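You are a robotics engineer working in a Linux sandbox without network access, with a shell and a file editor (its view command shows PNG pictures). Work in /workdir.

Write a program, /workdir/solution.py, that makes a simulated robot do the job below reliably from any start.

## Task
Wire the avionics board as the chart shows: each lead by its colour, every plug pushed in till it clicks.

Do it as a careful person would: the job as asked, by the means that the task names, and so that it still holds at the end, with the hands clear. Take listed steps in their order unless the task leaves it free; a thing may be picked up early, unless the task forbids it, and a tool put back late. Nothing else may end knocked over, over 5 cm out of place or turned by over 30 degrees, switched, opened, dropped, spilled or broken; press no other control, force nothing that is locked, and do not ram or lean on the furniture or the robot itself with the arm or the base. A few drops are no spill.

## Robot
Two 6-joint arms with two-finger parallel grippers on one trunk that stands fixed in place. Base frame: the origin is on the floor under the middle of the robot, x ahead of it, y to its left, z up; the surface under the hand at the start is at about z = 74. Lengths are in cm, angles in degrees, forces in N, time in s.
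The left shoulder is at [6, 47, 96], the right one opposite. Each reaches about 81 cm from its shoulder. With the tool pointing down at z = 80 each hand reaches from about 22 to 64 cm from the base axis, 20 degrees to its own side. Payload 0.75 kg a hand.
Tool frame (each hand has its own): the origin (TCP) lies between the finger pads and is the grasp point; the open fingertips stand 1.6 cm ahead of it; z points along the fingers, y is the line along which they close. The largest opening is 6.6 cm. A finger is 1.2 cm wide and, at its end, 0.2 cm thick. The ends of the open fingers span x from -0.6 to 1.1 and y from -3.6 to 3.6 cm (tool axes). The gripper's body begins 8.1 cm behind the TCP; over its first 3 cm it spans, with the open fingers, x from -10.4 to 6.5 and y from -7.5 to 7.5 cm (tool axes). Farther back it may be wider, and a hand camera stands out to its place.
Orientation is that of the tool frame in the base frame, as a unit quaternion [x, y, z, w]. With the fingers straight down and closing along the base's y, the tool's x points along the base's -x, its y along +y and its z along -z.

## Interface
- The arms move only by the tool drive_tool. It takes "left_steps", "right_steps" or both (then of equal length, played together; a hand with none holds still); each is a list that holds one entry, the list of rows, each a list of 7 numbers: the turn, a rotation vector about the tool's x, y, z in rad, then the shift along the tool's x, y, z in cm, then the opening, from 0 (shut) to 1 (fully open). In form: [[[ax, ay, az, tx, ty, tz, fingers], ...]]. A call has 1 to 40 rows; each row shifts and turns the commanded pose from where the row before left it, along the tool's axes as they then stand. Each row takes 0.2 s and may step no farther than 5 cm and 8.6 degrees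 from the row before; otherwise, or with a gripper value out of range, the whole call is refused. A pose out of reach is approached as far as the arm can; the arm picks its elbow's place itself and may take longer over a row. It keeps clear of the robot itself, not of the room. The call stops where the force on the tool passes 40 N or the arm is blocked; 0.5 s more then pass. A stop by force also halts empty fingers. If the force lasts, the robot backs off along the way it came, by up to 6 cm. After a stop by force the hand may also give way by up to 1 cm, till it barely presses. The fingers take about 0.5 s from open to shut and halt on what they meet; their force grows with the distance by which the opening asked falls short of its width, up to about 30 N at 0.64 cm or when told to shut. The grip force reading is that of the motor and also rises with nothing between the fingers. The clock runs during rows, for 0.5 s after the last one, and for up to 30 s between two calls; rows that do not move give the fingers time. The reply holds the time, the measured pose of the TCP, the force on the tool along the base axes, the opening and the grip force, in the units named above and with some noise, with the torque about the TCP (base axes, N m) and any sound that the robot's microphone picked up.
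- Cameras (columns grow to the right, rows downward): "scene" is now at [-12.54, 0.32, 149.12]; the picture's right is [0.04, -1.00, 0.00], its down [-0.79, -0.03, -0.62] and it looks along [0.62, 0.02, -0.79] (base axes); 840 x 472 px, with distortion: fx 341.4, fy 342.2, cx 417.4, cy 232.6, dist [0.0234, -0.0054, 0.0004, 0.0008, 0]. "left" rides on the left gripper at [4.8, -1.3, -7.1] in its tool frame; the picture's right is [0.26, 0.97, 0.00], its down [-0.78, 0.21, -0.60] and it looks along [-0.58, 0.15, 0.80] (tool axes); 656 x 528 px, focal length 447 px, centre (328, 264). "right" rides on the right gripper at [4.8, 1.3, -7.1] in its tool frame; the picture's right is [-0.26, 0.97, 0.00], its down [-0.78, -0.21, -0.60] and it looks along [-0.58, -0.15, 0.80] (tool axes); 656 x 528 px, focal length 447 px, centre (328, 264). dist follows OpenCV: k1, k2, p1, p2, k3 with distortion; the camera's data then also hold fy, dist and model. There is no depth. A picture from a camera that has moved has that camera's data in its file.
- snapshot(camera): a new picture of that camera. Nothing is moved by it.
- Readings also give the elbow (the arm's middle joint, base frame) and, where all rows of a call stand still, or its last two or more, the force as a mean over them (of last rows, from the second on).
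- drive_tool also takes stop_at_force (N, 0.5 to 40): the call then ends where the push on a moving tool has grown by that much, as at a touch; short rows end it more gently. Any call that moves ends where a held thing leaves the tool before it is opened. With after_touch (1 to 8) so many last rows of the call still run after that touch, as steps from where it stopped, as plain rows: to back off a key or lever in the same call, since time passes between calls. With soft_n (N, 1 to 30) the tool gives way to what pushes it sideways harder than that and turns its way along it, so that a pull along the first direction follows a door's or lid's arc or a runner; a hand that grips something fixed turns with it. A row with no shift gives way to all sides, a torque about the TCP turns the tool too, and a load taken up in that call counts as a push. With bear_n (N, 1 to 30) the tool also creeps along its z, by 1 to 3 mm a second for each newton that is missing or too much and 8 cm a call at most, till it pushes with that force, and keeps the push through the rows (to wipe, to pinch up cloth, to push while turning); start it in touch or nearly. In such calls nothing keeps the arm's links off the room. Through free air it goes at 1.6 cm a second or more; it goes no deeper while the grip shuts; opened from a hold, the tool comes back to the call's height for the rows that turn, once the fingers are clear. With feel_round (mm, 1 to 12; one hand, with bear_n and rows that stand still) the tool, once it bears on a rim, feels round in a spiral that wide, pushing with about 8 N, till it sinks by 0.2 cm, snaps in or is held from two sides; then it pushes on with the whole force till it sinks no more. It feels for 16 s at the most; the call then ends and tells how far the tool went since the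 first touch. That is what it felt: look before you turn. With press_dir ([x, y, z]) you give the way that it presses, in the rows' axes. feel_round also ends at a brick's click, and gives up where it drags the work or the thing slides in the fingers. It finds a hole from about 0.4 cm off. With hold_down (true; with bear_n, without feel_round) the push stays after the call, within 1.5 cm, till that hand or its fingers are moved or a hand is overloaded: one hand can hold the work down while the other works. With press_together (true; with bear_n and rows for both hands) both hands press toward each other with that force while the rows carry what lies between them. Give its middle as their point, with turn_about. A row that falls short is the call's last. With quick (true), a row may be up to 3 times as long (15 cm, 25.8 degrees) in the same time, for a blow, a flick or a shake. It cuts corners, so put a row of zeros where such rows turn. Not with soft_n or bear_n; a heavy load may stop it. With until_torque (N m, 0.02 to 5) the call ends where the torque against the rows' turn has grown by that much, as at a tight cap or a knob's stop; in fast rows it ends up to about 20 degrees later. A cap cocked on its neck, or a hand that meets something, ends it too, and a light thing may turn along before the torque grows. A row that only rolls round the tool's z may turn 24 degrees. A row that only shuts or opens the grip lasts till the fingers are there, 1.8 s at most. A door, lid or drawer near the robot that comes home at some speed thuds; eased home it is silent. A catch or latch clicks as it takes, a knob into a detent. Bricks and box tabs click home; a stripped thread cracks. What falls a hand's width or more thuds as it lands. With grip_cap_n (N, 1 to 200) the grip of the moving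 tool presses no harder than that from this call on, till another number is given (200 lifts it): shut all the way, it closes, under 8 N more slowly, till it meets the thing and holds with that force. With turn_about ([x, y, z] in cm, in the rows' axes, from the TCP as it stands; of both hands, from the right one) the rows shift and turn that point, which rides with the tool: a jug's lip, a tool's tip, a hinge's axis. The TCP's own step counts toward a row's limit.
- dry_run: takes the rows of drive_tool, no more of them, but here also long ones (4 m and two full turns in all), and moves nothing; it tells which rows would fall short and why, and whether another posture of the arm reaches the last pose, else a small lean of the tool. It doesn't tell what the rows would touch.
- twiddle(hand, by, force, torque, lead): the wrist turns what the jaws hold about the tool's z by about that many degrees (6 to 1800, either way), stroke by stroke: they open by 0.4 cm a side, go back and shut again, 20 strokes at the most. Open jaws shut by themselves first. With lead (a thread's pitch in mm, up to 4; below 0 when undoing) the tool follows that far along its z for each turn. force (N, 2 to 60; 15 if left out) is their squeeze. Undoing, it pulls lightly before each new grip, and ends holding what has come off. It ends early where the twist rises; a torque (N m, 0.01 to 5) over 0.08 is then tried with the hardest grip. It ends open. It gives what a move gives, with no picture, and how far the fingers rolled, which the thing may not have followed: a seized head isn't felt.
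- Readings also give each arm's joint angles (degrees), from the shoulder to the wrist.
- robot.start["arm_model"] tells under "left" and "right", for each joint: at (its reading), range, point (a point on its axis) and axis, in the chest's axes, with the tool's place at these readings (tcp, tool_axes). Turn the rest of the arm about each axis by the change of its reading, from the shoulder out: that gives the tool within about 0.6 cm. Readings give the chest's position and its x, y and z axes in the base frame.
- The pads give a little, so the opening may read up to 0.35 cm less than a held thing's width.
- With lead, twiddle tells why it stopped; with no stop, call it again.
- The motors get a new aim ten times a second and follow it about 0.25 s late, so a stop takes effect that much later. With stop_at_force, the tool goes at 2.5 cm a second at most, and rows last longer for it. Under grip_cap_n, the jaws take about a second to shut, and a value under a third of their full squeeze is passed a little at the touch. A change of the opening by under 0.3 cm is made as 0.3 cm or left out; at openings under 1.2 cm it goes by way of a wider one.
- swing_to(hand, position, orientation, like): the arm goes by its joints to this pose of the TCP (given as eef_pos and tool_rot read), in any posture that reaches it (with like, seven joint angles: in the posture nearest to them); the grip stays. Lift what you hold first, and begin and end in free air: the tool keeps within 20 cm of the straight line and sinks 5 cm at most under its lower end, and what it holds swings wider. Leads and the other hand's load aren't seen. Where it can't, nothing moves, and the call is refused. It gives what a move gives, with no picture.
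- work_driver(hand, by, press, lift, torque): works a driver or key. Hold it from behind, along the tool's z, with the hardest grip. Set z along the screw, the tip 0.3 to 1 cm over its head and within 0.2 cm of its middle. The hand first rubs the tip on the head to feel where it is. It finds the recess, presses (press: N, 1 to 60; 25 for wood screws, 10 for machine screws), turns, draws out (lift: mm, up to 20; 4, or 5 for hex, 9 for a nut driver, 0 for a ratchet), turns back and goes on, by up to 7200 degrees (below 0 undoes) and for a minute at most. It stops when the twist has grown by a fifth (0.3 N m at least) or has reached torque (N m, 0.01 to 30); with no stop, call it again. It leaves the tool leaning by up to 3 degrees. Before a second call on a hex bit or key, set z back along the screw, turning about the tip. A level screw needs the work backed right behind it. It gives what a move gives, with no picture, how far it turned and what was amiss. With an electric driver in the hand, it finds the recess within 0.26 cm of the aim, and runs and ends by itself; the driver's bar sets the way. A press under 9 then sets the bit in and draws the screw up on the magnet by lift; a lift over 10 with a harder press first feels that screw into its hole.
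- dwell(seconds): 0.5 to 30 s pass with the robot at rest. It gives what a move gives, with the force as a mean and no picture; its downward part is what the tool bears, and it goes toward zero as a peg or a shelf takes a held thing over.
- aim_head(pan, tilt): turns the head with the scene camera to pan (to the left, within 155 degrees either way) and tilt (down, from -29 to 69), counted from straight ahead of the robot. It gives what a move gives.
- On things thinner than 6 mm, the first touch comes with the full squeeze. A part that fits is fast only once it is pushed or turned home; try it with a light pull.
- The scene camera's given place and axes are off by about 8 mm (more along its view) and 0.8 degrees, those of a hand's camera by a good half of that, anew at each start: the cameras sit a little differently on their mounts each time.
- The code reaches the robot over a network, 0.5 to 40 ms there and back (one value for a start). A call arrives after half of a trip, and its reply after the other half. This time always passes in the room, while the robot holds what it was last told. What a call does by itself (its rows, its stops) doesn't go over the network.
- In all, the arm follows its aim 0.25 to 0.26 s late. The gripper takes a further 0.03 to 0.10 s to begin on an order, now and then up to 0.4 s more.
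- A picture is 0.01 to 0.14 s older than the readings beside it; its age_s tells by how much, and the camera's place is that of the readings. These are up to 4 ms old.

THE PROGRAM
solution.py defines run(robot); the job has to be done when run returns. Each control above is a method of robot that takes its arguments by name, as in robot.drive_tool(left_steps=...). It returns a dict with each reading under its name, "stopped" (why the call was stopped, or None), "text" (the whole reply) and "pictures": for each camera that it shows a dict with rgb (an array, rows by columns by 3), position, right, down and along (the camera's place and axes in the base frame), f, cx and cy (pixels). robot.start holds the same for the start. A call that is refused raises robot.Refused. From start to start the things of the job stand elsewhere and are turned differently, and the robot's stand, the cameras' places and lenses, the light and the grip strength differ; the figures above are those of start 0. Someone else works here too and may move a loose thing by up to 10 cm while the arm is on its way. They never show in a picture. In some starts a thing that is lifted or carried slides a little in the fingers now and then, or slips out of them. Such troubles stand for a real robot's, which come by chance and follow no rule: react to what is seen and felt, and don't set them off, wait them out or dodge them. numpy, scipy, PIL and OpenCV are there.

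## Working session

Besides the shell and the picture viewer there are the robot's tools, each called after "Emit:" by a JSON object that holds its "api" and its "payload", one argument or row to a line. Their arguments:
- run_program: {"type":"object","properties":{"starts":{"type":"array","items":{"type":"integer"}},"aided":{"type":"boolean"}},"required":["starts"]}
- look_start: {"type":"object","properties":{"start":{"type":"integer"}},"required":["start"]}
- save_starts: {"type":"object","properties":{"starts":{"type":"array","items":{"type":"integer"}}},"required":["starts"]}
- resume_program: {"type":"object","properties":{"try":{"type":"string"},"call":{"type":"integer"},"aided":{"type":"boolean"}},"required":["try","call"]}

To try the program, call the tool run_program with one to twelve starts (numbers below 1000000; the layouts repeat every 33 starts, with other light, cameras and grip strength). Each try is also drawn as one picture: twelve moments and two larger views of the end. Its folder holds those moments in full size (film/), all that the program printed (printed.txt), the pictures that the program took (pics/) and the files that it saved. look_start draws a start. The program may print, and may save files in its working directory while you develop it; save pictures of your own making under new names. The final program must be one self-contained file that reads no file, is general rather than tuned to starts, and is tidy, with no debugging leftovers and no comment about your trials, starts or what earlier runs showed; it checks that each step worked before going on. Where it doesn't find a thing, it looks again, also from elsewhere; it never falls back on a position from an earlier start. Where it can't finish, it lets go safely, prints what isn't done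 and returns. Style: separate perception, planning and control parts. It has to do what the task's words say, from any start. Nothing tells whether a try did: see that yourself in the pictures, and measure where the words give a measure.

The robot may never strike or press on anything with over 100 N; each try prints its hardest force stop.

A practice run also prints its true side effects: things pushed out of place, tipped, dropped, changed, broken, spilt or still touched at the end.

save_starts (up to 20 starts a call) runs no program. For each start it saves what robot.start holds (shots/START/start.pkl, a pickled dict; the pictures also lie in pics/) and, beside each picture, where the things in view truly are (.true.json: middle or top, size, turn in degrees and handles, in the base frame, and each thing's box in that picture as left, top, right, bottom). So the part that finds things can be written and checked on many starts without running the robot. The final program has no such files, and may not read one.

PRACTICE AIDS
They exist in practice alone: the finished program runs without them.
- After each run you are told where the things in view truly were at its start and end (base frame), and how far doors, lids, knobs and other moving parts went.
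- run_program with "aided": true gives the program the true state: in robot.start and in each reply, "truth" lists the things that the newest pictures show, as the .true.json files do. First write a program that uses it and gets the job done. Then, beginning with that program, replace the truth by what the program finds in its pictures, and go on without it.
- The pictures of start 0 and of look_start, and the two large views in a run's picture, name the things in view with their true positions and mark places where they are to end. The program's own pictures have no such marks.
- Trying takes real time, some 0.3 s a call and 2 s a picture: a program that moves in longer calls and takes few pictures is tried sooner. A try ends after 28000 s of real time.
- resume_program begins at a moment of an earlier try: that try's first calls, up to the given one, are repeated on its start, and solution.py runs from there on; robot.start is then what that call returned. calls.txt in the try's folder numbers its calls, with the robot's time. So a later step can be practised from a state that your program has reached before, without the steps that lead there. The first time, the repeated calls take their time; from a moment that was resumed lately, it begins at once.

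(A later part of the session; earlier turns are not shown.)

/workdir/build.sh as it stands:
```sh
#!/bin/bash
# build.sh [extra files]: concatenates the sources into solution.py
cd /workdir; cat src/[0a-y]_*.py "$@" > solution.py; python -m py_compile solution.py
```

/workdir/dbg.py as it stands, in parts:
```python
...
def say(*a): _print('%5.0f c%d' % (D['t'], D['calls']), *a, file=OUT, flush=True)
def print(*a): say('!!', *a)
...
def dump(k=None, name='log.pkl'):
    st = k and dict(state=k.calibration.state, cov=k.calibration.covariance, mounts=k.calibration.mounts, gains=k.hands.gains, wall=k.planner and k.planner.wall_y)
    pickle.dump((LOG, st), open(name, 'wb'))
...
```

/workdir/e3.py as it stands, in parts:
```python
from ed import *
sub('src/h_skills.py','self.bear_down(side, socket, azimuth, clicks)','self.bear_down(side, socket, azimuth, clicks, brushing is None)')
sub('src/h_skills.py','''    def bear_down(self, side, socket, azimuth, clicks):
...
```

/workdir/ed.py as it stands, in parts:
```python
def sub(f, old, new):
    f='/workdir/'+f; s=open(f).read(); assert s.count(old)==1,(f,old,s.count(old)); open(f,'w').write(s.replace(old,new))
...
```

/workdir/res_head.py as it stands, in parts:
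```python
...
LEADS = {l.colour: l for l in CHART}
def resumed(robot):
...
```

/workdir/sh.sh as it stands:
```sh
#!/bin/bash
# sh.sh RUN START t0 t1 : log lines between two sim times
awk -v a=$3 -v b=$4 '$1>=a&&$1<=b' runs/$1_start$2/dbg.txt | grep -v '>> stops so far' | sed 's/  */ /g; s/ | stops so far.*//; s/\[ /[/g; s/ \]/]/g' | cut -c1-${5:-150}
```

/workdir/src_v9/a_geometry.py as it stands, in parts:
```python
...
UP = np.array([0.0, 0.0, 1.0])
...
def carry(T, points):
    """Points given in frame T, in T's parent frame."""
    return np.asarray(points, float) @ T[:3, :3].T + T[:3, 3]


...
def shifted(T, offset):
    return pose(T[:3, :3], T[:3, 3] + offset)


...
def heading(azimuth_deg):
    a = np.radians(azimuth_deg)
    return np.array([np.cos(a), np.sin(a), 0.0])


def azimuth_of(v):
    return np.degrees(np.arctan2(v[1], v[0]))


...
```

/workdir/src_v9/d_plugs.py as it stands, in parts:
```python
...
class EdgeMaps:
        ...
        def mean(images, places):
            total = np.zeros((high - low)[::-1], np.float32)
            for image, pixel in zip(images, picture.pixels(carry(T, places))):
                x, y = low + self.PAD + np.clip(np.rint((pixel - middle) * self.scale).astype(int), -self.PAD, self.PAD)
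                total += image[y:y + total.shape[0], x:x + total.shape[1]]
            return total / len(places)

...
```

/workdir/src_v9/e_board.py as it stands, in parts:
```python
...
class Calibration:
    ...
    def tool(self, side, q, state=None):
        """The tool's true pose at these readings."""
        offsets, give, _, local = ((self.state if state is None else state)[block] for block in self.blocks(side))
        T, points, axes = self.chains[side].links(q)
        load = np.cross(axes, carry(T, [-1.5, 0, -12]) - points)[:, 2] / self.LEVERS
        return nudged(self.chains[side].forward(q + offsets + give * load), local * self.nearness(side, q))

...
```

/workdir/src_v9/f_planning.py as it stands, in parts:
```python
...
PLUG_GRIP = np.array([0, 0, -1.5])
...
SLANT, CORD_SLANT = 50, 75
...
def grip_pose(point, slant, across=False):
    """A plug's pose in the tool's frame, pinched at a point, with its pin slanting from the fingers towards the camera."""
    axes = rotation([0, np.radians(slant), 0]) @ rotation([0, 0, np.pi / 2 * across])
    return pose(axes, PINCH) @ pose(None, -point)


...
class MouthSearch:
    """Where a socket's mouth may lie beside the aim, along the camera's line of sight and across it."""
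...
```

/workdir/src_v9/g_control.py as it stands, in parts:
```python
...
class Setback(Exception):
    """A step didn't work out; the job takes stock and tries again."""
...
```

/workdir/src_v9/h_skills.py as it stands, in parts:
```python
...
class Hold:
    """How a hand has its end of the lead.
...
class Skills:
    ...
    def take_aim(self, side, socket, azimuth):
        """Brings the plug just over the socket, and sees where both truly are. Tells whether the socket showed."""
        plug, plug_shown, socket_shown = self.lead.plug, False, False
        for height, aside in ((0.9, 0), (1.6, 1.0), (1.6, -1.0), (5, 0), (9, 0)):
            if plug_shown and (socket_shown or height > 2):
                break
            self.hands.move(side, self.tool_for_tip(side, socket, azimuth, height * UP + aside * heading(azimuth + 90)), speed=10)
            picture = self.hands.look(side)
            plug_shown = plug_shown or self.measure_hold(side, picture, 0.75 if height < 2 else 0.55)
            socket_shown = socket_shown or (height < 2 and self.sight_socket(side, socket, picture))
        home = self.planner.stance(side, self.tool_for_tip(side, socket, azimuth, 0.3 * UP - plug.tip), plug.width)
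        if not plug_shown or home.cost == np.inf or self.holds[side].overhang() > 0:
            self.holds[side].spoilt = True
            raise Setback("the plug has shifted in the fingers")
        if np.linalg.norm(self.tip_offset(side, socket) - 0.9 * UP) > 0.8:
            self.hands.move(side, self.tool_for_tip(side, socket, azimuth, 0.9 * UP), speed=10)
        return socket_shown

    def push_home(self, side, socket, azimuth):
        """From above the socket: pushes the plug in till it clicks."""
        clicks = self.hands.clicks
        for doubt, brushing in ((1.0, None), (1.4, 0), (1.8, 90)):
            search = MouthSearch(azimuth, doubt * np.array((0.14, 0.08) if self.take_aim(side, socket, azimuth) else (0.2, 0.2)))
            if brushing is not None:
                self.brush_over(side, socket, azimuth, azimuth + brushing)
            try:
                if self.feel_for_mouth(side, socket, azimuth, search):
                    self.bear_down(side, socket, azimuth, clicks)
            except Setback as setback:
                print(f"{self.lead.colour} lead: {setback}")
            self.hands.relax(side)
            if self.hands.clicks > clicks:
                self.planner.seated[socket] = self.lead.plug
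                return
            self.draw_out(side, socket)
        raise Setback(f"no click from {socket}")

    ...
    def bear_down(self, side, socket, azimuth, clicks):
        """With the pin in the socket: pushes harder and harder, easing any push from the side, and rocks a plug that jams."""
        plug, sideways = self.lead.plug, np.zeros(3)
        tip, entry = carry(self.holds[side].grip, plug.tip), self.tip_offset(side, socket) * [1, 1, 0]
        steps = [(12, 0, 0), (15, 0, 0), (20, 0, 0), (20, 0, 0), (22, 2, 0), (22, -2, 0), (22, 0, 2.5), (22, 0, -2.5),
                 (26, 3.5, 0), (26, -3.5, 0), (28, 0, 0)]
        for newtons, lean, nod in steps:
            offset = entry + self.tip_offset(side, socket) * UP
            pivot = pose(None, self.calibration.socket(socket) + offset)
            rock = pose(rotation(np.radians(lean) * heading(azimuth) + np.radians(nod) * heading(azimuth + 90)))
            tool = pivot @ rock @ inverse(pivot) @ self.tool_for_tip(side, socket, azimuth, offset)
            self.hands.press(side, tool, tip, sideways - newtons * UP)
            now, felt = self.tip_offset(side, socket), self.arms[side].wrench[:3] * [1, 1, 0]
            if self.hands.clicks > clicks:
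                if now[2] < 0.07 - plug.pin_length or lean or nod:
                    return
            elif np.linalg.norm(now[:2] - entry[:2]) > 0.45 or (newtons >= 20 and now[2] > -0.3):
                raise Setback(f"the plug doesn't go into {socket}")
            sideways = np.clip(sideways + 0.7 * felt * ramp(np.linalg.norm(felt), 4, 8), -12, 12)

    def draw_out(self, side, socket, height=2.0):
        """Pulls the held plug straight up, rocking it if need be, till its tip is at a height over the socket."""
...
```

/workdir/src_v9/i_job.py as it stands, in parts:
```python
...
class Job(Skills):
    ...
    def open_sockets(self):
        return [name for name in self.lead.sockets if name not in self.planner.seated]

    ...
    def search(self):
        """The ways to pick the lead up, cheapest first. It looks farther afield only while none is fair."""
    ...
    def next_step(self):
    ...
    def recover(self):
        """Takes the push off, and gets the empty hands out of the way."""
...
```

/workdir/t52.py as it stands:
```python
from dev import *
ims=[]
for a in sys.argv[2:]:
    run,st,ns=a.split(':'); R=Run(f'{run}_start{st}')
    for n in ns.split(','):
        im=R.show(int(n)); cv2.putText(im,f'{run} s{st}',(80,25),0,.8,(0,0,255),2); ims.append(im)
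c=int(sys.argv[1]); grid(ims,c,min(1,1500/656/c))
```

View /workdir/v/m.png

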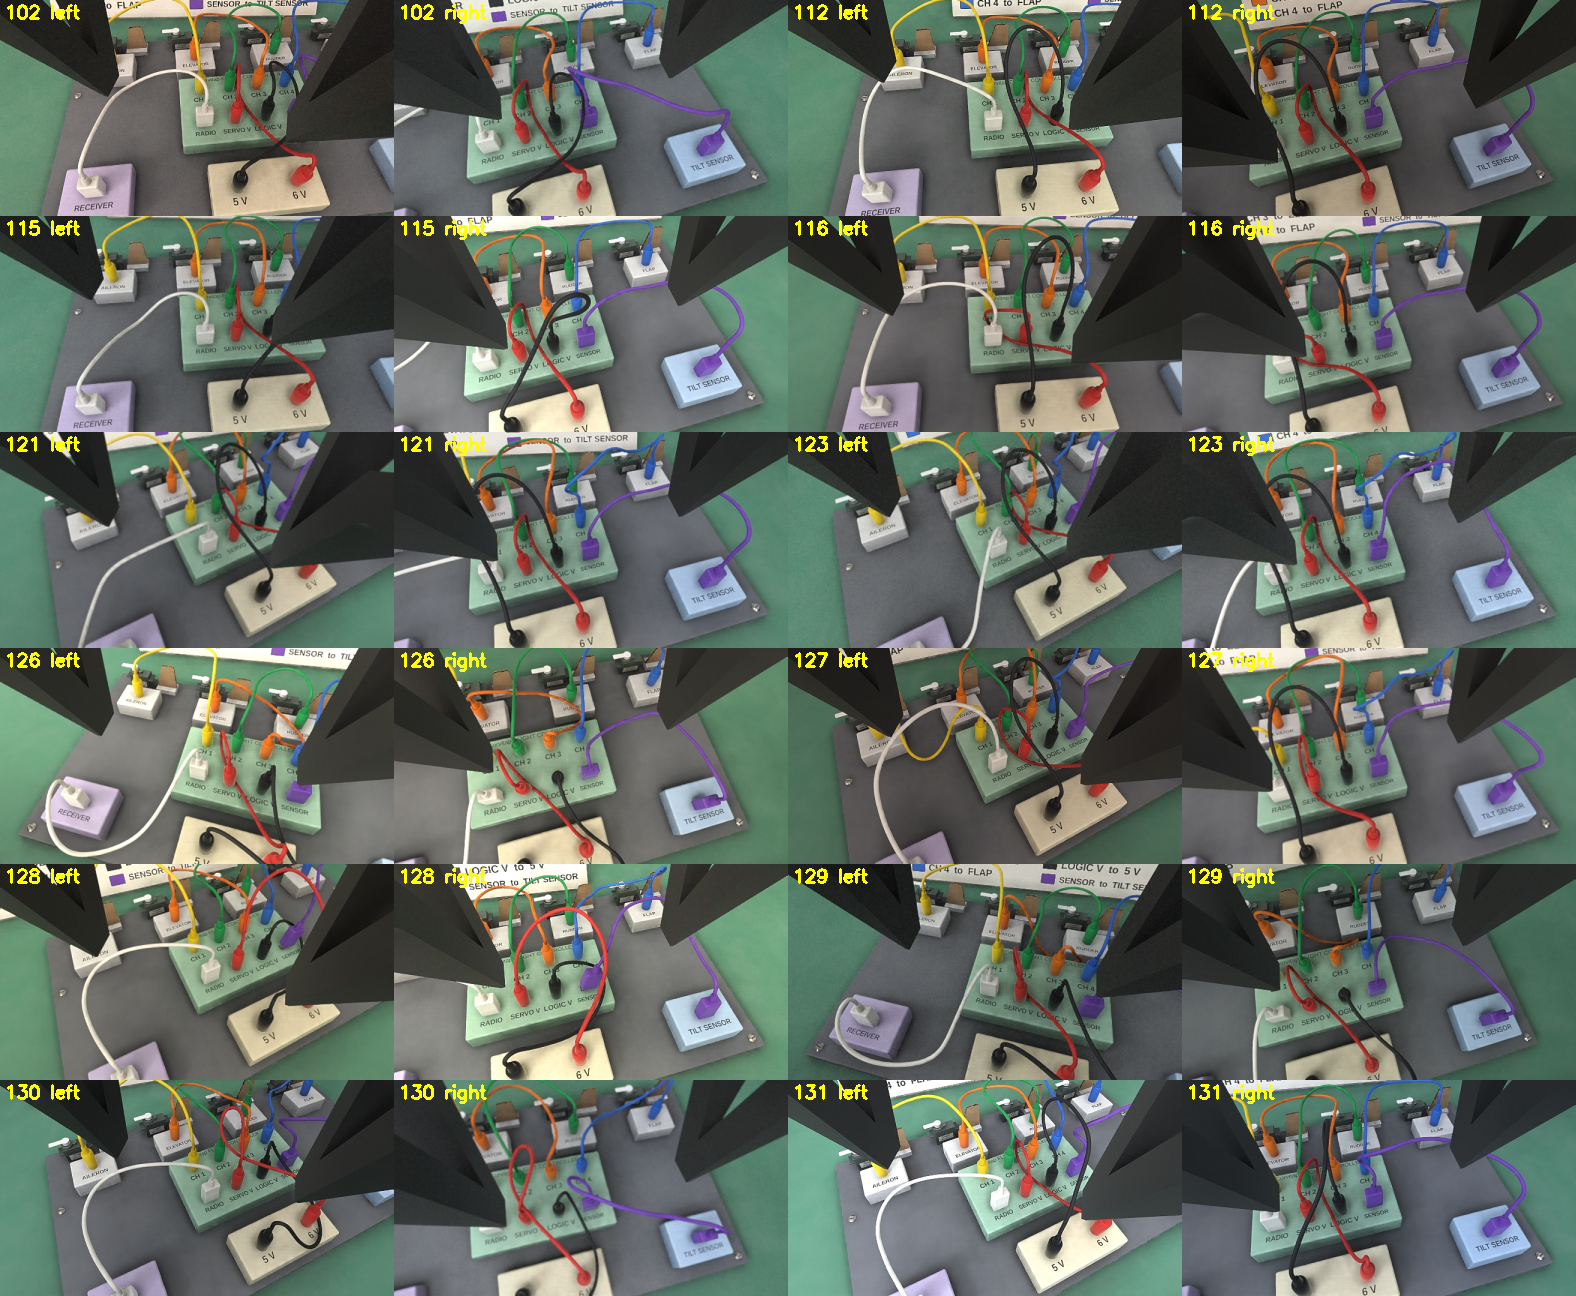

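```bash
cd /workdir; ./sh.sh 033 116 700 729 140; echo; ./sh.sh 033 126 578 609 140; echo; ./sh.sh 033 127 680 772 140 | grep -v settled | head -50
```

```text
 700 c440 press [-0. -0. -6.] tip [0.29 0.15 -0.1] F [-4. 7. 12.] gap 1.04
 701 c441 press [-0. -0. -11.] tip [0.23 -0.09 -0.17] F [-4. 4. 17.] gap 1.03
 702 c442 press [0. 0. 5.] tip [0.34 -0.23 0.34] F [2. -4. 0.] gap 1.03
 706 c446 settled 2 [0.06 0.02 -0.01] az -100 q [50. 46. 81. 72. 38. -104.]
 707 c447 press [-0. -0. -6.] tip [-0.11 -0.21 -0.31] F [-1. 1. 6.] gap 1.04
 708 c448 press [-0. -0. -11.] tip [-0.12 -0.32 -0.54] F [-1. -0. 10.] gap 1.04
 709 c449 press [0. 0. -12.] tip [-0.07 -0.37 -0.6] F [-6. 10. 17.] gap 1.04
 710 c450 press [-4. 7. -15.] tip [-0.08 -0.38 -0.62] F [-3. 3. 20.] gap 1.05
 712 c451 press [-4. 7. -20.] tip [-0.09 -0.38 -0.66] F [-2. 0. 22.] gap 1.04
 713 c452 press [-4. 7. -20.] tip [-0.08 -0.38 -0.67] F [0. 1. 24.] gap 1.04
 714 c453 press [-4. 7. -22.] tip [-0.09 -0.53 -0.78] F [1. 1. 28.] gap 1.05
 715 c454 press [-4. 7. -22.] tip [-0.17 -0.49 -0.8] F [-2. 1. 24.] gap 1.04
 716 c455 press [-4. 7. -22.] tip [-0.13 -0.41 -0.88] F [-0. -1. 29.] gap 1.04
 718 c456 press [-4. 7. -22.] tip [-0.14 -0.55 -0.86] F [0. -0. 25.] gap 1.04
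 719 c457 press [-4. 7. -26.] tip [-0.05 -0.41 -1.68] F [3. -5. 23.] gap 1.05
 720 c458 press [-3. 5. -26.] tip [-0.22 -0.37 -1.71] F [-5. 6. 30.] gap 1.04
 721 c459 >> stopped in row 3 (left hand): the force on the tool passed its limit at 44 N (the readings are from after the stop); the comman
 721 c459 press [-6. 8. -28.] tip [-0.18 -0.32 -1.63] F [-3. 2. -1.] gap 1.04
 721 c459 !! red lead: a push was stopped: stopped in row 3 (left hand): the force on the tool passed its limit at 44 N (the readings are fr
 722 c460 press [0. 0. 5.] tip [-0.18 -0.33 -1.5] F [2. -4. 0.] gap 1.04
 724 c461 press [0. 0. 10.] tip [-0.07 -0.67 -0.17] F [1. -2. 1.] gap 1.04
 725 c462 press [0. 0. 15.] tip [0.25 -1.11 2.13] F [2. -1. -0.] gap 1.04
 728 c466 pic 108 mark 0.98 at [34.74 -6.8 81.22] moved [0.01 0.04 1.09] tilt 5 
 728 c466 hold left True [-0.45 0. 0.28] slant 54 gap 1.04
 728 c466 pic 108 left sockets 1 shift [-0.02 0.01 0.01]
 728 c466 !! red lead: the plug has shifted in the fingers
 728 c466 RECOVER red
 728 c466 PLAN red
 728 c466 plan 26.7 left 6 V {'left': 'plug', 'right': 'plug'}
 728 c466 RELEASE_END red left

 584 c356 pic 93 mark 0.92 at [30.41 -18.98 80.49] moved [-0. 0.03 -0.02] tilt 0 roll -1
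 584 c356 hold left True [0.32 -0. 0.95] slant 50 gap 0.89
 584 c356 pic 93 left sockets 1 shift [-0.02 0.01 -0.02]
 585 c357 settled 1 [0.06 0.05 -0.03] az -91 q [64. 59. 57. 51. 26. -67.]
 587 c358 press [-0. -0. -6.] tip [0.01 -0.11 -0.35] F [-4. 8. 9.] gap 0.89
 588 c359 press [-0. -0. -11.] tip [0.03 -0.29 -0.57] F [-4. 10. 16.] gap 0.89
 589 c360 press [0. 0. -12.] tip [0.02 -0.37 -0.67] F [-4. 9. 19.] gap 0.89
 590 c361 press [-3. 6. -15.] tip [0.03 -0.46 -0.81] F [-2. 5. 21.] gap 0.89
 592 c362 press [-3. 8. -20.] tip [0.03 -0.46 -0.83] F [-3. 4. 26.] gap 0.89
 593 c363 press [-4. 8. -20.] tip [0.03 -0.47 -0.85] F [-3. 6. 26.] gap 0.89
 594 c364 press [-5. 11. -22.] tip [0.04 -0.59 -1.1] F [2. -5. 26.] gap 0.89
 595 c365 press [-5. 10. -22.] tip [0.03 -0.43 -1.25] F [-2. 3. 26.] gap 0.89
 596 c366 press [-5. 10. -22.] tip [0.06 -0.48 -1.55] F [3. -4. 28.] gap 0.9
 598 c367 press [-4. 9. -22.] tip [-0.01 -0.47 -1.56] F [-3. 6. 28.] gap 0.89
 599 c368 >> stopped in row 3 (left hand): the force on the tool passed its limit at 47 N (the readings are from after the stop); the comman
 599 c368 press [-6. 12. -26.] tip [-0.07 -0.51 -1.53] F [-4. 8. 4.] gap 0.88
 599 c368 !! purple lead: a push was stopped: stopped in row 3 (left hand): the force on the tool passed its limit at 47 N (the readings are
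 600 c369 press [0. 0. 5.] tip [-0.08 -0.5 -1.52] F [1. 1. -1.] gap 0.89
 601 c370 press [0. 0. 10.] tip [-0.09 -0.5 -1.51] F [2. -2. -6.] gap 0.89
 602 c371 press [0. 0. 15.] tip [-0.09 -0.49 -1.5] F [2. -3. -9.] gap 0.89
 604 c372 press [0. 0. 18.] tip [-0.02 -0.62 -1.53] F [2. 4. 0.] gap 0.89
 605 c373 press [0. 0. 18.] tip [0.31 -1.66 2.27] F [0. -0. 0.] gap 0.89
 608 c377 pic 94 mark 0.88 at [30.3 -18.98 80.9] moved [-0.01 0.11 0.82] tilt 7 roll 0
 608 c377 hold left True [-0.26 -0.01 0.36] slant 57 gap 0.89
 608 c377 pic 94 left sockets 1 shift [0. -0.02 -0.04]
 608 c377 !! purple lead: the plug has shifted in the fingers
 608 c377 RECOVER purple
 608 c377 PLAN purple
 608 c377 plan 28.4 left TILT SENSOR {'left': 'across', 'right': 'plug'}
 608 c377 RELEASE_END purple left

 680 c426 press [-0. -0. -11.] tip [0.06 0.07 -0.14] F [-4. -1. 15.] gap 0.9
 681 c427 press [0. 0. 5.] tip [0.15 0.13 0.23] F [4. 1. 1.] gap 0.9
 685 c431 press [-0. -0. -6.] tip [-0.12 -0.06 -0.13] F [-6. -2. 11.] gap 0.9
 686 c432 press [-0. -0. -11.] tip [-0.09 -0.01 -0.16] F [-3. -3. 15.] gap 0.9
 688 c433 press [0. 0. 5.] tip [-0.11 0.15 0.27] F [2. 1. 0.] gap 0.9
 691 c438 pic 100 mark 0.83 at [40.37 -24.01 80.24] moved [0.01 -0.03 0.1] tilt 2 roll -0
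 691 c438 hold right True [0.2 -0.01 0.87] slant 53 gap 0.9
 691 c438 pic 100 right sockets 1 shift [0.06 0.01 0.02]
 698 c446 press [-0. -0. -6.] tip [-0.07 0.07 -0.07] F [-6. -3. 13.] gap 0.9
 700 c447 press [-0. -0. -11.] tip [-0.07 0.17 -0.17] F [-3. -2. 15.] gap 0.9
 701 c448 press [0. 0. -12.] tip [-0.06 0.26 -0.2] F [-4. -2. 16.] gap 0.9
 702 c449 press [-0. -0. -15.] tip [-0.08 0.4 -0.33] F [-1. 2. 16.] gap 0.9
 703 c450 press [-0. -0. -20.] tip [-0.12 0.58 -0.56] F [2. 4. 18.] gap 0.9
 704 c451 press [-0. -0. -20.] tip [-0.09 0.67 -0.7] F [1. 5. 19.] gap 0.9
 704 c451 !! purple lead: the plug doesn't go into TILT SENSOR
 707 c453 press [0. 0. 5.] tip [-0.05 0.78 -0.29] F [2. 1. -0.] gap 0.9
 708 c454 press [0. 0. 10.] tip [0.25 0.91 0.54] F [1. 2. -0.] gap 0.9
 711 c458 pic 101 NO purple expected [40.45 -23.99 80.05]
 711 c458 hold right False [0.2 -0.01 0.87] slant 53 gap 0.9
 711 c458 pic 101 right sockets 1 shift [-0.04 -0.03 -0.05]
 713 c460 pic 102 mark 0.85 at [40.43 -22.43 81.36] moved [0.02 0.43 0.32] tilt 15 roll -0
 713 c460 hold right True [-0.34 -0.02 1.07] slant 69 gap 0.9
 725 c472 press [-0. -0. -6.] tip [0.13 0.04 0.09] F [-5. -4. 16.] gap 0.9
 726 c473 press [-0. -0. -11.] tip [0.15 0.06 0.08] F [-5. -1. 16.] gap 0.9
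 731 c478 press [-0. -0. -6.] tip [-0.2 -0.06 0.19] F [-6. -4. 16.] gap 0.9
 732 c479 press [-0. -0. -11.] tip [-0.2 -0.06 0.19] F [-3. -1. 14.] gap 0.9
 739 c486 press [-0. -0. -6.] tip [-0.09 0.04 0.13] F [-3. -2. 14.] gap 0.9
 740 c487 press [-0. -0. -11.] tip [-0.09 0.05 0.12] F [-1. -1. 13.] gap 0.9
 746 c494 press [-0. -0. -6.] tip [-0.11 -0.07 0.15] F [-6. -3. 15.] gap 0.9
 748 c495 press [-0. -0. -11.] tip [-0.09 -0.05 0.14] F [-4. -4. 16.] gap 0.9
 754 c502 press [-0. -0. -6.] tip [-0.08 0.21 0.08] F [-4. -3. 15.] gap 0.9
 755 c503 press [-0. -0. -11.] tip [-0.08 0.23 0.07] F [-3. -2. 15.] gap 0.9
 761 c509 press [-0. -0. -6.] tip [0.05 -0.17 0.16] F [-5. -4. 16.] gap 0.9
 762 c510 press [-0. -0. -11.] tip [0.06 -0.15 0.15] F [-4. -2. 18.] gap 0.9
 765 c513 !! purple lead: no click from TILT SENSOR
 765 c513 RECOVER purple
 766 c515 PLUG_IN purple right TILT SENSOR
 769 c518 pic 103 NO purple expected [40.29 -23.89 80.21]
 769 c518 hold right False [-0.34 -0.02 1.07] slant 69 gap 0.9
 769 c518 pic 103 right sockets 1 shift [0.05 0.01 0.06]
 771 c520 pic 104 mark 0.82 at [40.3 -22.74 81.06] moved [0.04 0.08 0.05] tilt 9 roll -0
 771 c520 hold right True [-0.43 -0.04 1.16] slant 78 gap 0.9
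 771 c520 !! purple lead: the plug has shifted in the fingers
 771 c520 RECOVER purple
```

```bash
cd /workdir; cat > t76.py <<'E'
import re, glob, sys, collections
L={'orange':1.4,'green':1.4,'yellow':1.4,'blue':1.4,'white':.9,'purple':.9,'red':1.,'black':1.}
hist=collections.Counter(); late=[]
for f in sorted(sum([glob.glob(f'runs/{r}_start*/dbg.txt') for r in sys.argv[1:]],[])):
    seq=None; snap=False
    def close():
        global seq
        if seq:
            k=next((i for i,s in enumerate(seq) if s[2]),None); hist[k if k is not None else 'fail%d'%len(seq)]+=1
            if k is None or k>=4: late.append((f[5:17],col,where,k,' '.join('%.2f'%(s[1]+L[col])+'*'*s[2] for s in seq)))
        seq=None
    for l in open(f):
        m=re.search(r'PLUG_IN (\w+) (.*)',l)
        if m: close(); col,where=m.groups()
        if 'heard: snap' in l: snap=True
        m=re.search(r'press \[(.*?)\] tip \[(.*?)\]',l)
        if m:
            n=-float(m[1].split()[2]); z=float(m[2].split()[2])
            if n==12 and seq is None: seq=[]
            if seq is not None:
                if n<12: close()
                else: seq.append((n,z,snap))
            if n<12 and snap: hist['early']+=1
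            snap=False
    close()
print(sorted(hist.items(),key=str))
for x in late: print(*x)
E
python t76.py 025 032 033
```

```text
[('early', 1), ('fail1', 1), ('fail11', 1), ('fail4', 2), ('fail6', 1), ('fail9', 4), (0, 128), (1, 370), (2, 50), (3, 3), (4, 9), (5, 6), (6, 1), (8, 1), (9, 1)]
025_start34/ yellow left AILERON 5 0.56 0.51 0.48 0.47 0.44 -0.06*
025_start35/ yellow left AILERON 5 0.70 0.66 0.55 0.52 0.50 -0.06*
025_start35/ blue left CH4 5 0.52 0.22 0.19 0.18 0.12 -0.06*
025_start35/ red left 6 V None 0.45 0.34 0.27 0.20 -0.13 -0.34 -0.37 -0.39 -0.36
025_start37/ green right RUDDER 4 0.41 0.37 0.33 0.33 -0.15*
025_start51/ red right SERVO V 4 0.35 0.15 0.11 0.11 0.04*
025_start51/ black right LOGIC V None 0.34 0.25 0.12 -0.02 -0.32 -0.42 -0.44 -0.45 -0.41
025_start59/ orange right CH3 4 0.53 0.48 0.45 0.42 0.00*
025_start59/ yellow left AILERON 4 1.20 1.15 0.39 0.18 -0.18*
032_start66/ red right SERVO V 4 0.32 0.09 0.07 0.06 -0.06*
032_start71/ white left RECEIVER 5 0.52 0.49 0.44 0.43 0.41 -0.09*
032_start73/ black left LOGIC V 8 0.43 0.34 0.27 0.27 0.19 0.17 0.11 -0.09 -0.45*
032_start77/ black left LOGIC V 9 0.19 0.01 -0.01 -0.02 -0.02 -0.12 -0.09 -0.11 -0.14 -0.47*
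032_start78/ green left CH2 None 0.56 0.55 0.50 0.50 0.42 -0.34
032_start78/ purple right TILT SENSOR None 0.04
032_start78/ black right LOGIC V None 0.39 0.37 0.36 0.31 0.02 -0.15 -0.16 -0.15 -0.16
032_start80/ yellow left AILERON None 1.01 0.89 0.82 0.75
032_start81/ yellow left AILERON 5 0.65 0.56 0.43 0.40 -0.02 -0.44*
032_start87/ orange right CH3 4 1.21 0.51 0.33 0.30 -0.12*
033_start116 red left 6 V None 0.40 0.38 0.34 0.33 0.22 0.20 0.12 0.14 -0.68 -0.71 -0.63
033_start121 yellow left AILERON 5 0.49 0.41 0.36 0.35 0.34 -0.07*
033_start123 orange right CH3 4 0.44 0.40 0.37 0.35 -0.09*
033_start126 purple left TILT SENSOR None 0.23 0.09 0.07 0.05 -0.20 -0.35 -0.65 -0.66 -0.63
033_start127 purple right TILT SENSOR None 0.70 0.57 0.34 0.20
033_start131 blue right FLAP 4 0.58 0.48 0.44 0.42 -0.03*
033_start131 red right SERVO V 4 0.47 0.42 0.35 0.35 -0.06*
033_start131 black left LOGIC V 6 0.42 0.38 0.36 0.35 0.33 0.07 -0.22*
```

```bash
cd /workdir; ./sh.sh 033 127 630 682 140 | grep -v settled | head -34; python t52.py 3 033:127:99,100,102
```

```text
 635 c384 pic 96 mark 0.86 at [36.69 -12.88 85.67] moved [0.01 -0.09 0.22] tilt 7 roll 6
 637 c386 pic 97 mark 0.92 at [36.66 -12.94 85.67] moved [-0.02 -0.06 -0.] tilt 9 roll -7
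 638 c387 closed right 0.9 grip [0.24 -0.03 0.98] slant 48 az 108 across
 638 c388 pic 98 mark 0.85 at [36.82 -12.95 85.69] moved [0.03 -0.05 -0.] tilt 8 roll 1
 638 c388 hold right True [0.27 -0.01 0.93] slant 50 gap 0.9
 645 c391 PLUG_IN purple right TILT SENSOR
 648 c394 pic 99 mark 0.95 at [40.18 -23.82 80.1] moved [0. 0.01 0.] tilt 3 roll 0
 648 c394 hold right True [0.26 -0. 0.95] slant 52 gap 0.9
 648 c394 pic 99 right sockets 1 shift [-0.07 -0.01 -0.02]
 653 c399 press [-0. -0. -6.] tip [0.28 -0.05 0.01] F [-2. -4. 12.] gap 0.9
 654 c400 press [-0. -0. -11.] tip [0.3 -0.04 -0.01] F [-6. -2. 16.] gap 0.9
 658 c404 press [-0. -0. -6.] tip [-0.24 0.02 -0.02] F [-7. -4. 14.] gap 0.9
 659 c405 press [-0. -0. -11.] tip [-0.23 0.03 -0.02] F [-3. -4. 17.] gap 0.9
 666 c412 press [-0. -0. -6.] tip [-0.19 -0.04 -0.05] F [-8. -5. 14.] gap 0.9
 667 c413 press [-0. -0. -11.] tip [-0.13 0.02 -0.1] F [-2. -3. 16.] gap 0.9
 671 c417 press [-0. -0. -6.] tip [0.11 -0.06 -0.07] F [-6. -3. 14.] gap 0.9
 672 c418 press [-0. -0. -11.] tip [0.13 -0.02 -0.1] F [-6. -3. 16.] gap 0.9
 673 c419 press [0. 0. 5.] tip [0.21 0.05 0.28] F [1. 1. 0.] gap 0.9
 679 c425 press [-0. -0. -6.] tip [0.04 0.01 -0.11] F [-6. -3. 12.] gap 0.9
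 680 c426 press [-0. -0. -11.] tip [0.06 0.07 -0.14] F [-4. -1. 15.] gap 0.9
 681 c427 press [0. 0. 5.] tip [0.15 0.13 0.23] F [4. 1. 1.] gap 0.9
```

View /workdir/v/m.png

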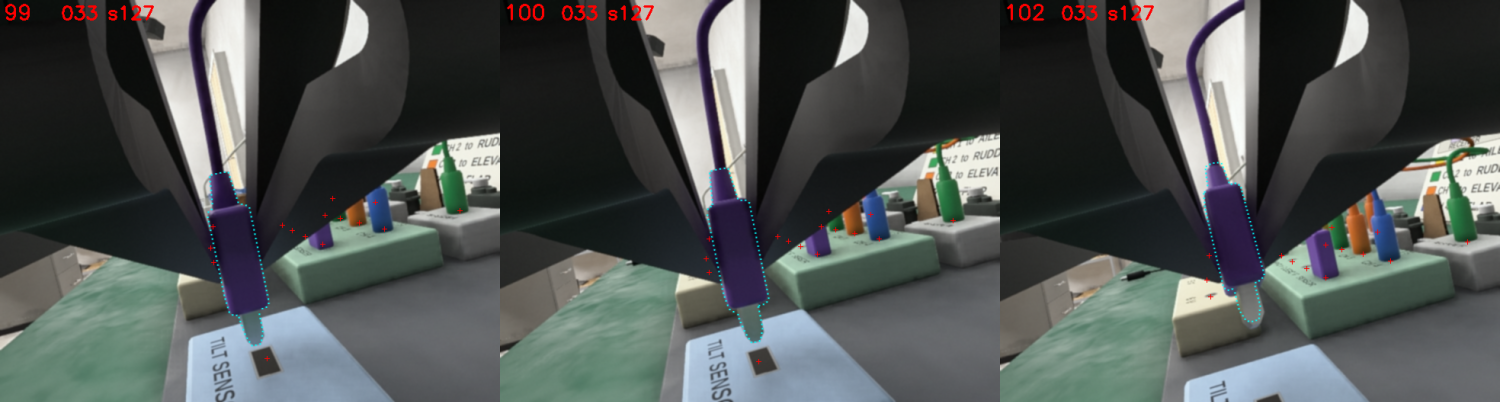

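```bash
cd /workdir; sed -n '/^class MouthSearch/,/^[a-z@].*/p' src/f_planning.py | head -40; cat > t77.py <<'E'
import re, glob, sys, collections, numpy as np
rows=collections.defaultdict(list)
for f in sorted(sum([glob.glob(f'runs/{r}_start*/dbg.txt') for r in sys.argv[1:]],[])):
    lands=[]; gap={}; az=0; col=None
    for l in open(f):
        m=re.search(r'PLUG_IN (\w+) (\w+) (.*)',l)
        if m: col,side,sock=m.groups(); lands=[]
        m=re.search(r'settled .* az (-?\d+)',l)
        if m: az=np.radians(int(m[1]))
        m=re.search(r'press \[(.*?)\] tip \[(.*?)\].*gap (\S+)',l)
        if m:
            n=-float(m[1].split()[2]); t=np.array(m[2].split(),float); g=float(m[3])
            if n==6: lands.append((t[0]*np.cos(az)+t[1]*np.sin(az), -t[0]*np.sin(az)+t[1]*np.cos(az)))
            if n==12 and lands:
                kind='round' if col not in('white','purple') else 'across' if g<1.2 else 'wide'
                rows[kind].append((f[5:17],col,side,sock,np.array(lands))); lands=[]
for k,r in rows.items():
    print(k,len(r),sorted(collections.Counter(len(x[4]) for x in r).items()))
    last=np.array([x[4][-1] for x in r]); print('  success along/aside mean',last.mean(0).round(2),'sd',last.std(0).round(2))
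    if k!='round':
        for x in r:
            if len(x[4])>2: print('   ',*x[:4],' '.join('(%.2f %.2f)'%tuple(p) for p in x[4]))
E
python t77.py 025 032 033
```

```text
class MouthSearch:
    """Where a socket's mouth may lie beside the aim, along the camera's line of sight and across it."""
    CATCH, HEIGHT_PER_DEPTH = 0.13, -0.6

    def __init__(self, azimuth, doubt):
        self.axes = np.array([heading(azimuth), heading(azimuth + 90)])
        self.places = np.array(list(product(np.linspace(-0.6, 0.6, 25), repeat=2)))
        self.odds, self.touched = (1 + np.sum((self.places / doubt) ** 2, 1) / 5) ** -3.5, False

    def caught(self, places):
        """The chance that a pin set down at each of these places slips into a mouth at each place."""
        return np.exp(-(np.linalg.norm(places[..., None, :] - self.places, axis=-1) / self.CATCH) ** 3)

    def best(self):
        return self.places[np.argmax(self.caught(self.places) @ self.odds)] @ self.axes

    def missed(self, offset):
        """Takes in where the pin came to stand. A top that is higher than it looked is also nearer to the camera."""
        self.odds *= 1 - 0.85 * self.caught(self.axes @ offset)
        if not self.touched:
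            self.odds *= 0.2 + np.exp(-((offset[2] - self.HEIGHT_PER_DEPTH * self.places[:, 0]) / 0.1) ** 2)
        self.touched = True


class Planner:
round 434 [(1, 405), (2, 25), (3, 4)]
  success along/aside mean [0.05 0.  ] sd [0.07 0.04]
across 57 [(1, 49), (2, 6), (4, 1), (7, 1)]
  success along/aside mean [0.04 0.  ] sd [0.06 0.04]
    032_start73/ purple right SENSOR (-0.01 0.10) (-0.06 -0.13) (-0.00 -0.02) (0.20 -0.05)
    033_start127 purple right TILT SENSOR (-0.05 -0.28) (0.02 0.24) (-0.04 0.19) (-0.06 -0.11) (0.01 -0.04) (-0.06 0.12) (0.07 0.07)
wide 87 [(1, 75), (2, 11), (3, 1)]
  success along/aside mean [ 0.02 -0.01] sd [0.06 0.06]
    025_start35/ white right RADIO (-0.04 -0.05) (0.16 0.20) (-0.01 -0.08)
```

```bash
cd /workdir; python - <<'E'
from ed import *
f='src/h_skills.py'
sub(f,'''            search = MouthSearch(azimuth, doubt * np.array((0.14, 0.08) if self.take_aim(side, socket, azimuth) else (0.2, 0.2)))
''','''            sighted = self.take_aim(side, socket, azimuth)
            search = MouthSearch(azimuth_of(self.hands.tool(side)[:3, 2]), doubt * np.array((0.14, 0.08) if sighted else (0.2, 0.2)))
''')
sub(f,'''        plug, plug_shown, socket_shown = self.lead.plug, False, False
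''','''        plug, plug_shown, socket_shown = self.lead.plug, False, False
        crosswise = heading(azimuth_of(self.hands.tool(side)[:3, 2]) + 90)
''')
sub(f,'height * UP + aside * heading(azimuth + 90)), speed=10)','height * UP + aside * crosswise), speed=10)')
sub(f,'''                raise Setback(f"the plug doesn't go into {socket}")
''','''                raise Setback(f"the plug doesn't go into {socket}")
            elif now[2] < -0.25 - plug.pin_length:
                raise Setback("the plug slides in the fingers")
''')
E
cat mkres.py; ./sh.sh 033 127 560 646 120 | grep -v "pic\|settled\|press" 
```

```text
# mkres.py RUN_startN CALL seated_colours : writes res_head.py with resumed(robot) -> Job in the state of that call
from dev import *
import base64,zlib
name,call=sys.argv[1],int(sys.argv[2]); R=Run(name); n=int(name.split('start')[1])
d=load(f'shots/{n}/start.pkl') if os.path.exists(f'shots/{n}/start.pkl') else None
d={k:v for k,v in d.items() if k not in('truth',)}
d['pictures']={c:{**p,'rgb':p['rgb'][:8,:8].copy()} for c,p in d['pictures'].items() if c!='scene'}
cmd={}
for e in R.log:
    if e[0]=='arm' and e[1]<=call: cmd[e[2]]=e[3]['after']
last=[e[3] for e in R.log if e[0]=='call' and e[1]<=call][-1]
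data=dict(start=d,st=R.st,cmd=cmd,last=last,seated=sys.argv[3].split(',') if len(sys.argv)>3 else [])
open('res_head.py','w').write('''
import base64, zlib
DATA = pickle.loads(zlib.decompress(base64.b64decode(%r)))
LEADS = {l.colour: l for l in CHART}
def resumed(robot):
    spy = Spy(robot); spy.start = DATA['start']; k = Job(spy); st = DATA['st']
    k.calibration.state, k.calibration.covariance, k.calibration.mounts, k.hands.gains = st['state'], st['cov'], st['mounts'], st['gains']
    k.planner = Planner(k.calibration, st['wall'])
    for side, arm in k.arms.items():
        arm.commanded = None; arm.read(DATA['last']); arm.commanded = DATA['cmd'][side]
        arm.opening = 0.0 if arm.gap < 1.8 else min(1.0, arm.gap / FULL_GAP)
    for c in DATA['seated']:
        for name in ([c] if c in SOCKETS else LEADS[c].sockets):
            k.planner.seated[name] = next(l.plug for l in CHART if name in l.sockets)
    return k
''' % base64.b64encode(zlib.compress(pickle.dumps(data))).decode())
 562 c350 closed right 1.61 grip [-0.06 0. 1.35] slant 50 az -172 
 563 c352 hold right True [-0.09 -0.02 1.4] slant 51 gap 1.61
 563 c352 PLAN purple
 563 c352 plan 16.2 right SENSOR {'right': 'plug', 'left': 'cord'}
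 563 c352 PASS_LOOSE_PLUG purple right
 581 c358 TAKE_HANGING purple left cord
 588 c363 closed left 0.11 grip [0.32 -0.07 0.86] slant 75 az -81 
 588 c363 PLAN purple
 588 c363 plan 14.6 right SENSOR {'right': 'plug', 'left': 'cord'}
 588 c363 PLUG_IN purple right SENSOR
 593 c366 hold right True [-0.05 -0.02 1.32] slant 52 gap 1.6
 599 c371 >> heard: snap
 606 c376 PASS_LOOSE_PLUG purple left
 606 c376 meet from anchor [-9. -1. 6.] taker az 80 holder az -100 rel -76
 623 c381 TAKE_HANGING purple right across
 638 c387 closed right 0.9 grip [0.24 -0.03 0.98] slant 48 az 108 across
 638 c388 hold right True [0.27 -0.01 0.93] slant 50 gap 0.9
 645 c391 PLUG_IN purple right TILT SENSOR
```

Emit:
{"api": "save_starts", "payload": {
  "starts": [127]
}}

```text
shots/127: start.pkl, pics/000_scene.true.json, pics/000_right.true.json, pics/000_left.true.json
```

```bash
cd /workdir; python mkres.py 033_start127 391 orange,green,yellow,blue,white,SENSOR; cat > r1.py <<'E'
def run(robot):
    k = resumed(robot)
    try:
        k.lead = LEADS['purple']; g = grip_pose(PLUG_GRIP, SLANT, True)
        k.holds['right'] = Hold(shifted(g, np.array([0.27, 0, 0.93]) - carry(g, PLUG_GRIP)))
        for _ in range(6):
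            if k.open_sockets():
                try: k.next_step()
                except Setback as e: say(e); k.recover()
        say('OPEN', k.open_sockets())
    except Exception: say(traceback.format_exc())
    finally: dump(k)
E
./build.sh dbg.py res_head.py r1.py
```

```text
(no output)
```

Emit:
{"api": "resume_program", "payload": {
  "try": "033_start127",
  "call": 391
}}

```text
start 127: the program ran to its end; ended at 670 s after 22 calls; force stops 0; side effects: none; picture: runs/035_start127/film.png
truly, at the start (base frame, cm): yellow lead middle [51.1, 21.0, 74.3]; yellow plug middle [37.3, 19.0, 74.6], turned -84.0 degrees; yellow plug middle [65.0, 22.0, 74.6], turned -84.0 degrees; green lead middle [54.7, -39.2, 74.4]; green plug middle [41.8, -33.9, 74.6], turned -108.0 degrees; green plug middle [68.0, -43.4, 74.6], turned -109.0 degrees; orange lead middle [45.8, 31.6, 74.3]; orange plug middle [31.8, 31.2, 74.6], turned -91.0 degrees; orange plug middle [59.7, 30.8, 74.6], turned -91.0 degrees; blue lead middle [45.7, -43.7, 74.3]; blue plug middle [31.8, -43.0, 74.6], turned -90.0 degrees; blue plug middle [59.7, -43.2, 74.6], turned -90.0 degrees; white lead middle [43.6, 16.2, 74.3]; white plug middle [30.0, 14.4, 74.5], turned -85.0 degrees; white plug middle [57.3, 16.9, 74.5], turned -85.0 degrees; red lead middle [42.0, -50.8, 74.3]
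truly, at the end (base frame, cm): yellow lead middle [52.3, 1.2, 79.8]; yellow plug middle [50.3, -4.2, 78.3], turned -155.0 degrees; yellow plug middle [55.3, 6.0, 78.2], turned 79.0 degrees; green lead middle [56.4, -9.4, 82.4]; green plug middle [55.3, -14.0, 78.3], turned -80.0 degrees; green plug middle [50.3, -7.4, 78.3], turned 2.0 degrees; orange lead middle [56.2, -9.2, 82.6]; orange plug middle [55.3, -4.0, 78.3], turned -121.0 degrees; orange plug middle [50.3, -10.6, 78.3], turned 104.0 degrees; blue lead middle [53.4, -19.1, 82.6]; blue plug middle [50.3, -13.8, 78.3], turned -22.0 degrees; blue plug middle [55.3, -24.0, 78.3], turned -153.0 degrees; white lead middle [45.7, 1.8, 84.8]; white plug middle [40.7, 6.0, 78.5], turned -91.0 degrees; white plug middle [46.3, -4.2, 78.5], turned 91.0 degrees; red lead middle [42.0, -50.8, 74.3]
```

```bash
cd /workdir; cut -c1-140 runs/035_start127/dbg.txt | sed 's/  */ /g'; ls runs | tail -3
```

```text
 0 c0 PLUG_IN purple right TILT SENSOR
 648 c3 pic 1 mark 0.96 at [ 40.27 -23.85 80.1 ] moved [ 0. 0.01 -0. ] tilt 2 roll 0
 648 c3 hold right True [ 0.26 -0. 0.95] slant 52 gap 0.9
 648 c3 pic 1 right sockets 1 shift [-0.01 -0. -0.01]
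 652 c7 settled 4 [0.1 0.03 0.09] az 90 q [ 11. 30. 120. 77. 52. -143.]
 653 c8 press [-0. -0. -6.] tip [ 0.23 -0.05 -0.02] F [-3. -2. 12.] gap 0.9
 654 c9 press [ -0. -0. -11.] tip [ 0.24 -0.03 -0.04] F [-5. -1. 15.] gap 0.9
 658 c13 settled 2 [ 0.02 -0.05 0.03] az 90 q [ 11. 30. 120. 77. 52. -143.]
 659 c14 press [-0. -0. -6.] tip [-0.06 0.09 -0.23] F [-2. -0. 8.] gap 0.9
 660 c15 press [ -0. -0. -11.] tip [-0.06 0.1 -0.42] F [-0. 1. 12.] gap 0.9
 661 c16 press [ 0. 0. -12.] tip [-0.06 0.12 -0.5 ] F [-2. -1. 15.] gap 0.9
 662 c17 >> heard: snap
 662 c17 press [ 0. 0. -15.] tip [-0.05 0.1 -0.93] F [ 0. 0. 13.] gap 0.9
 670 c22 OPEN []
033_start130
033_start131
035_start127
```

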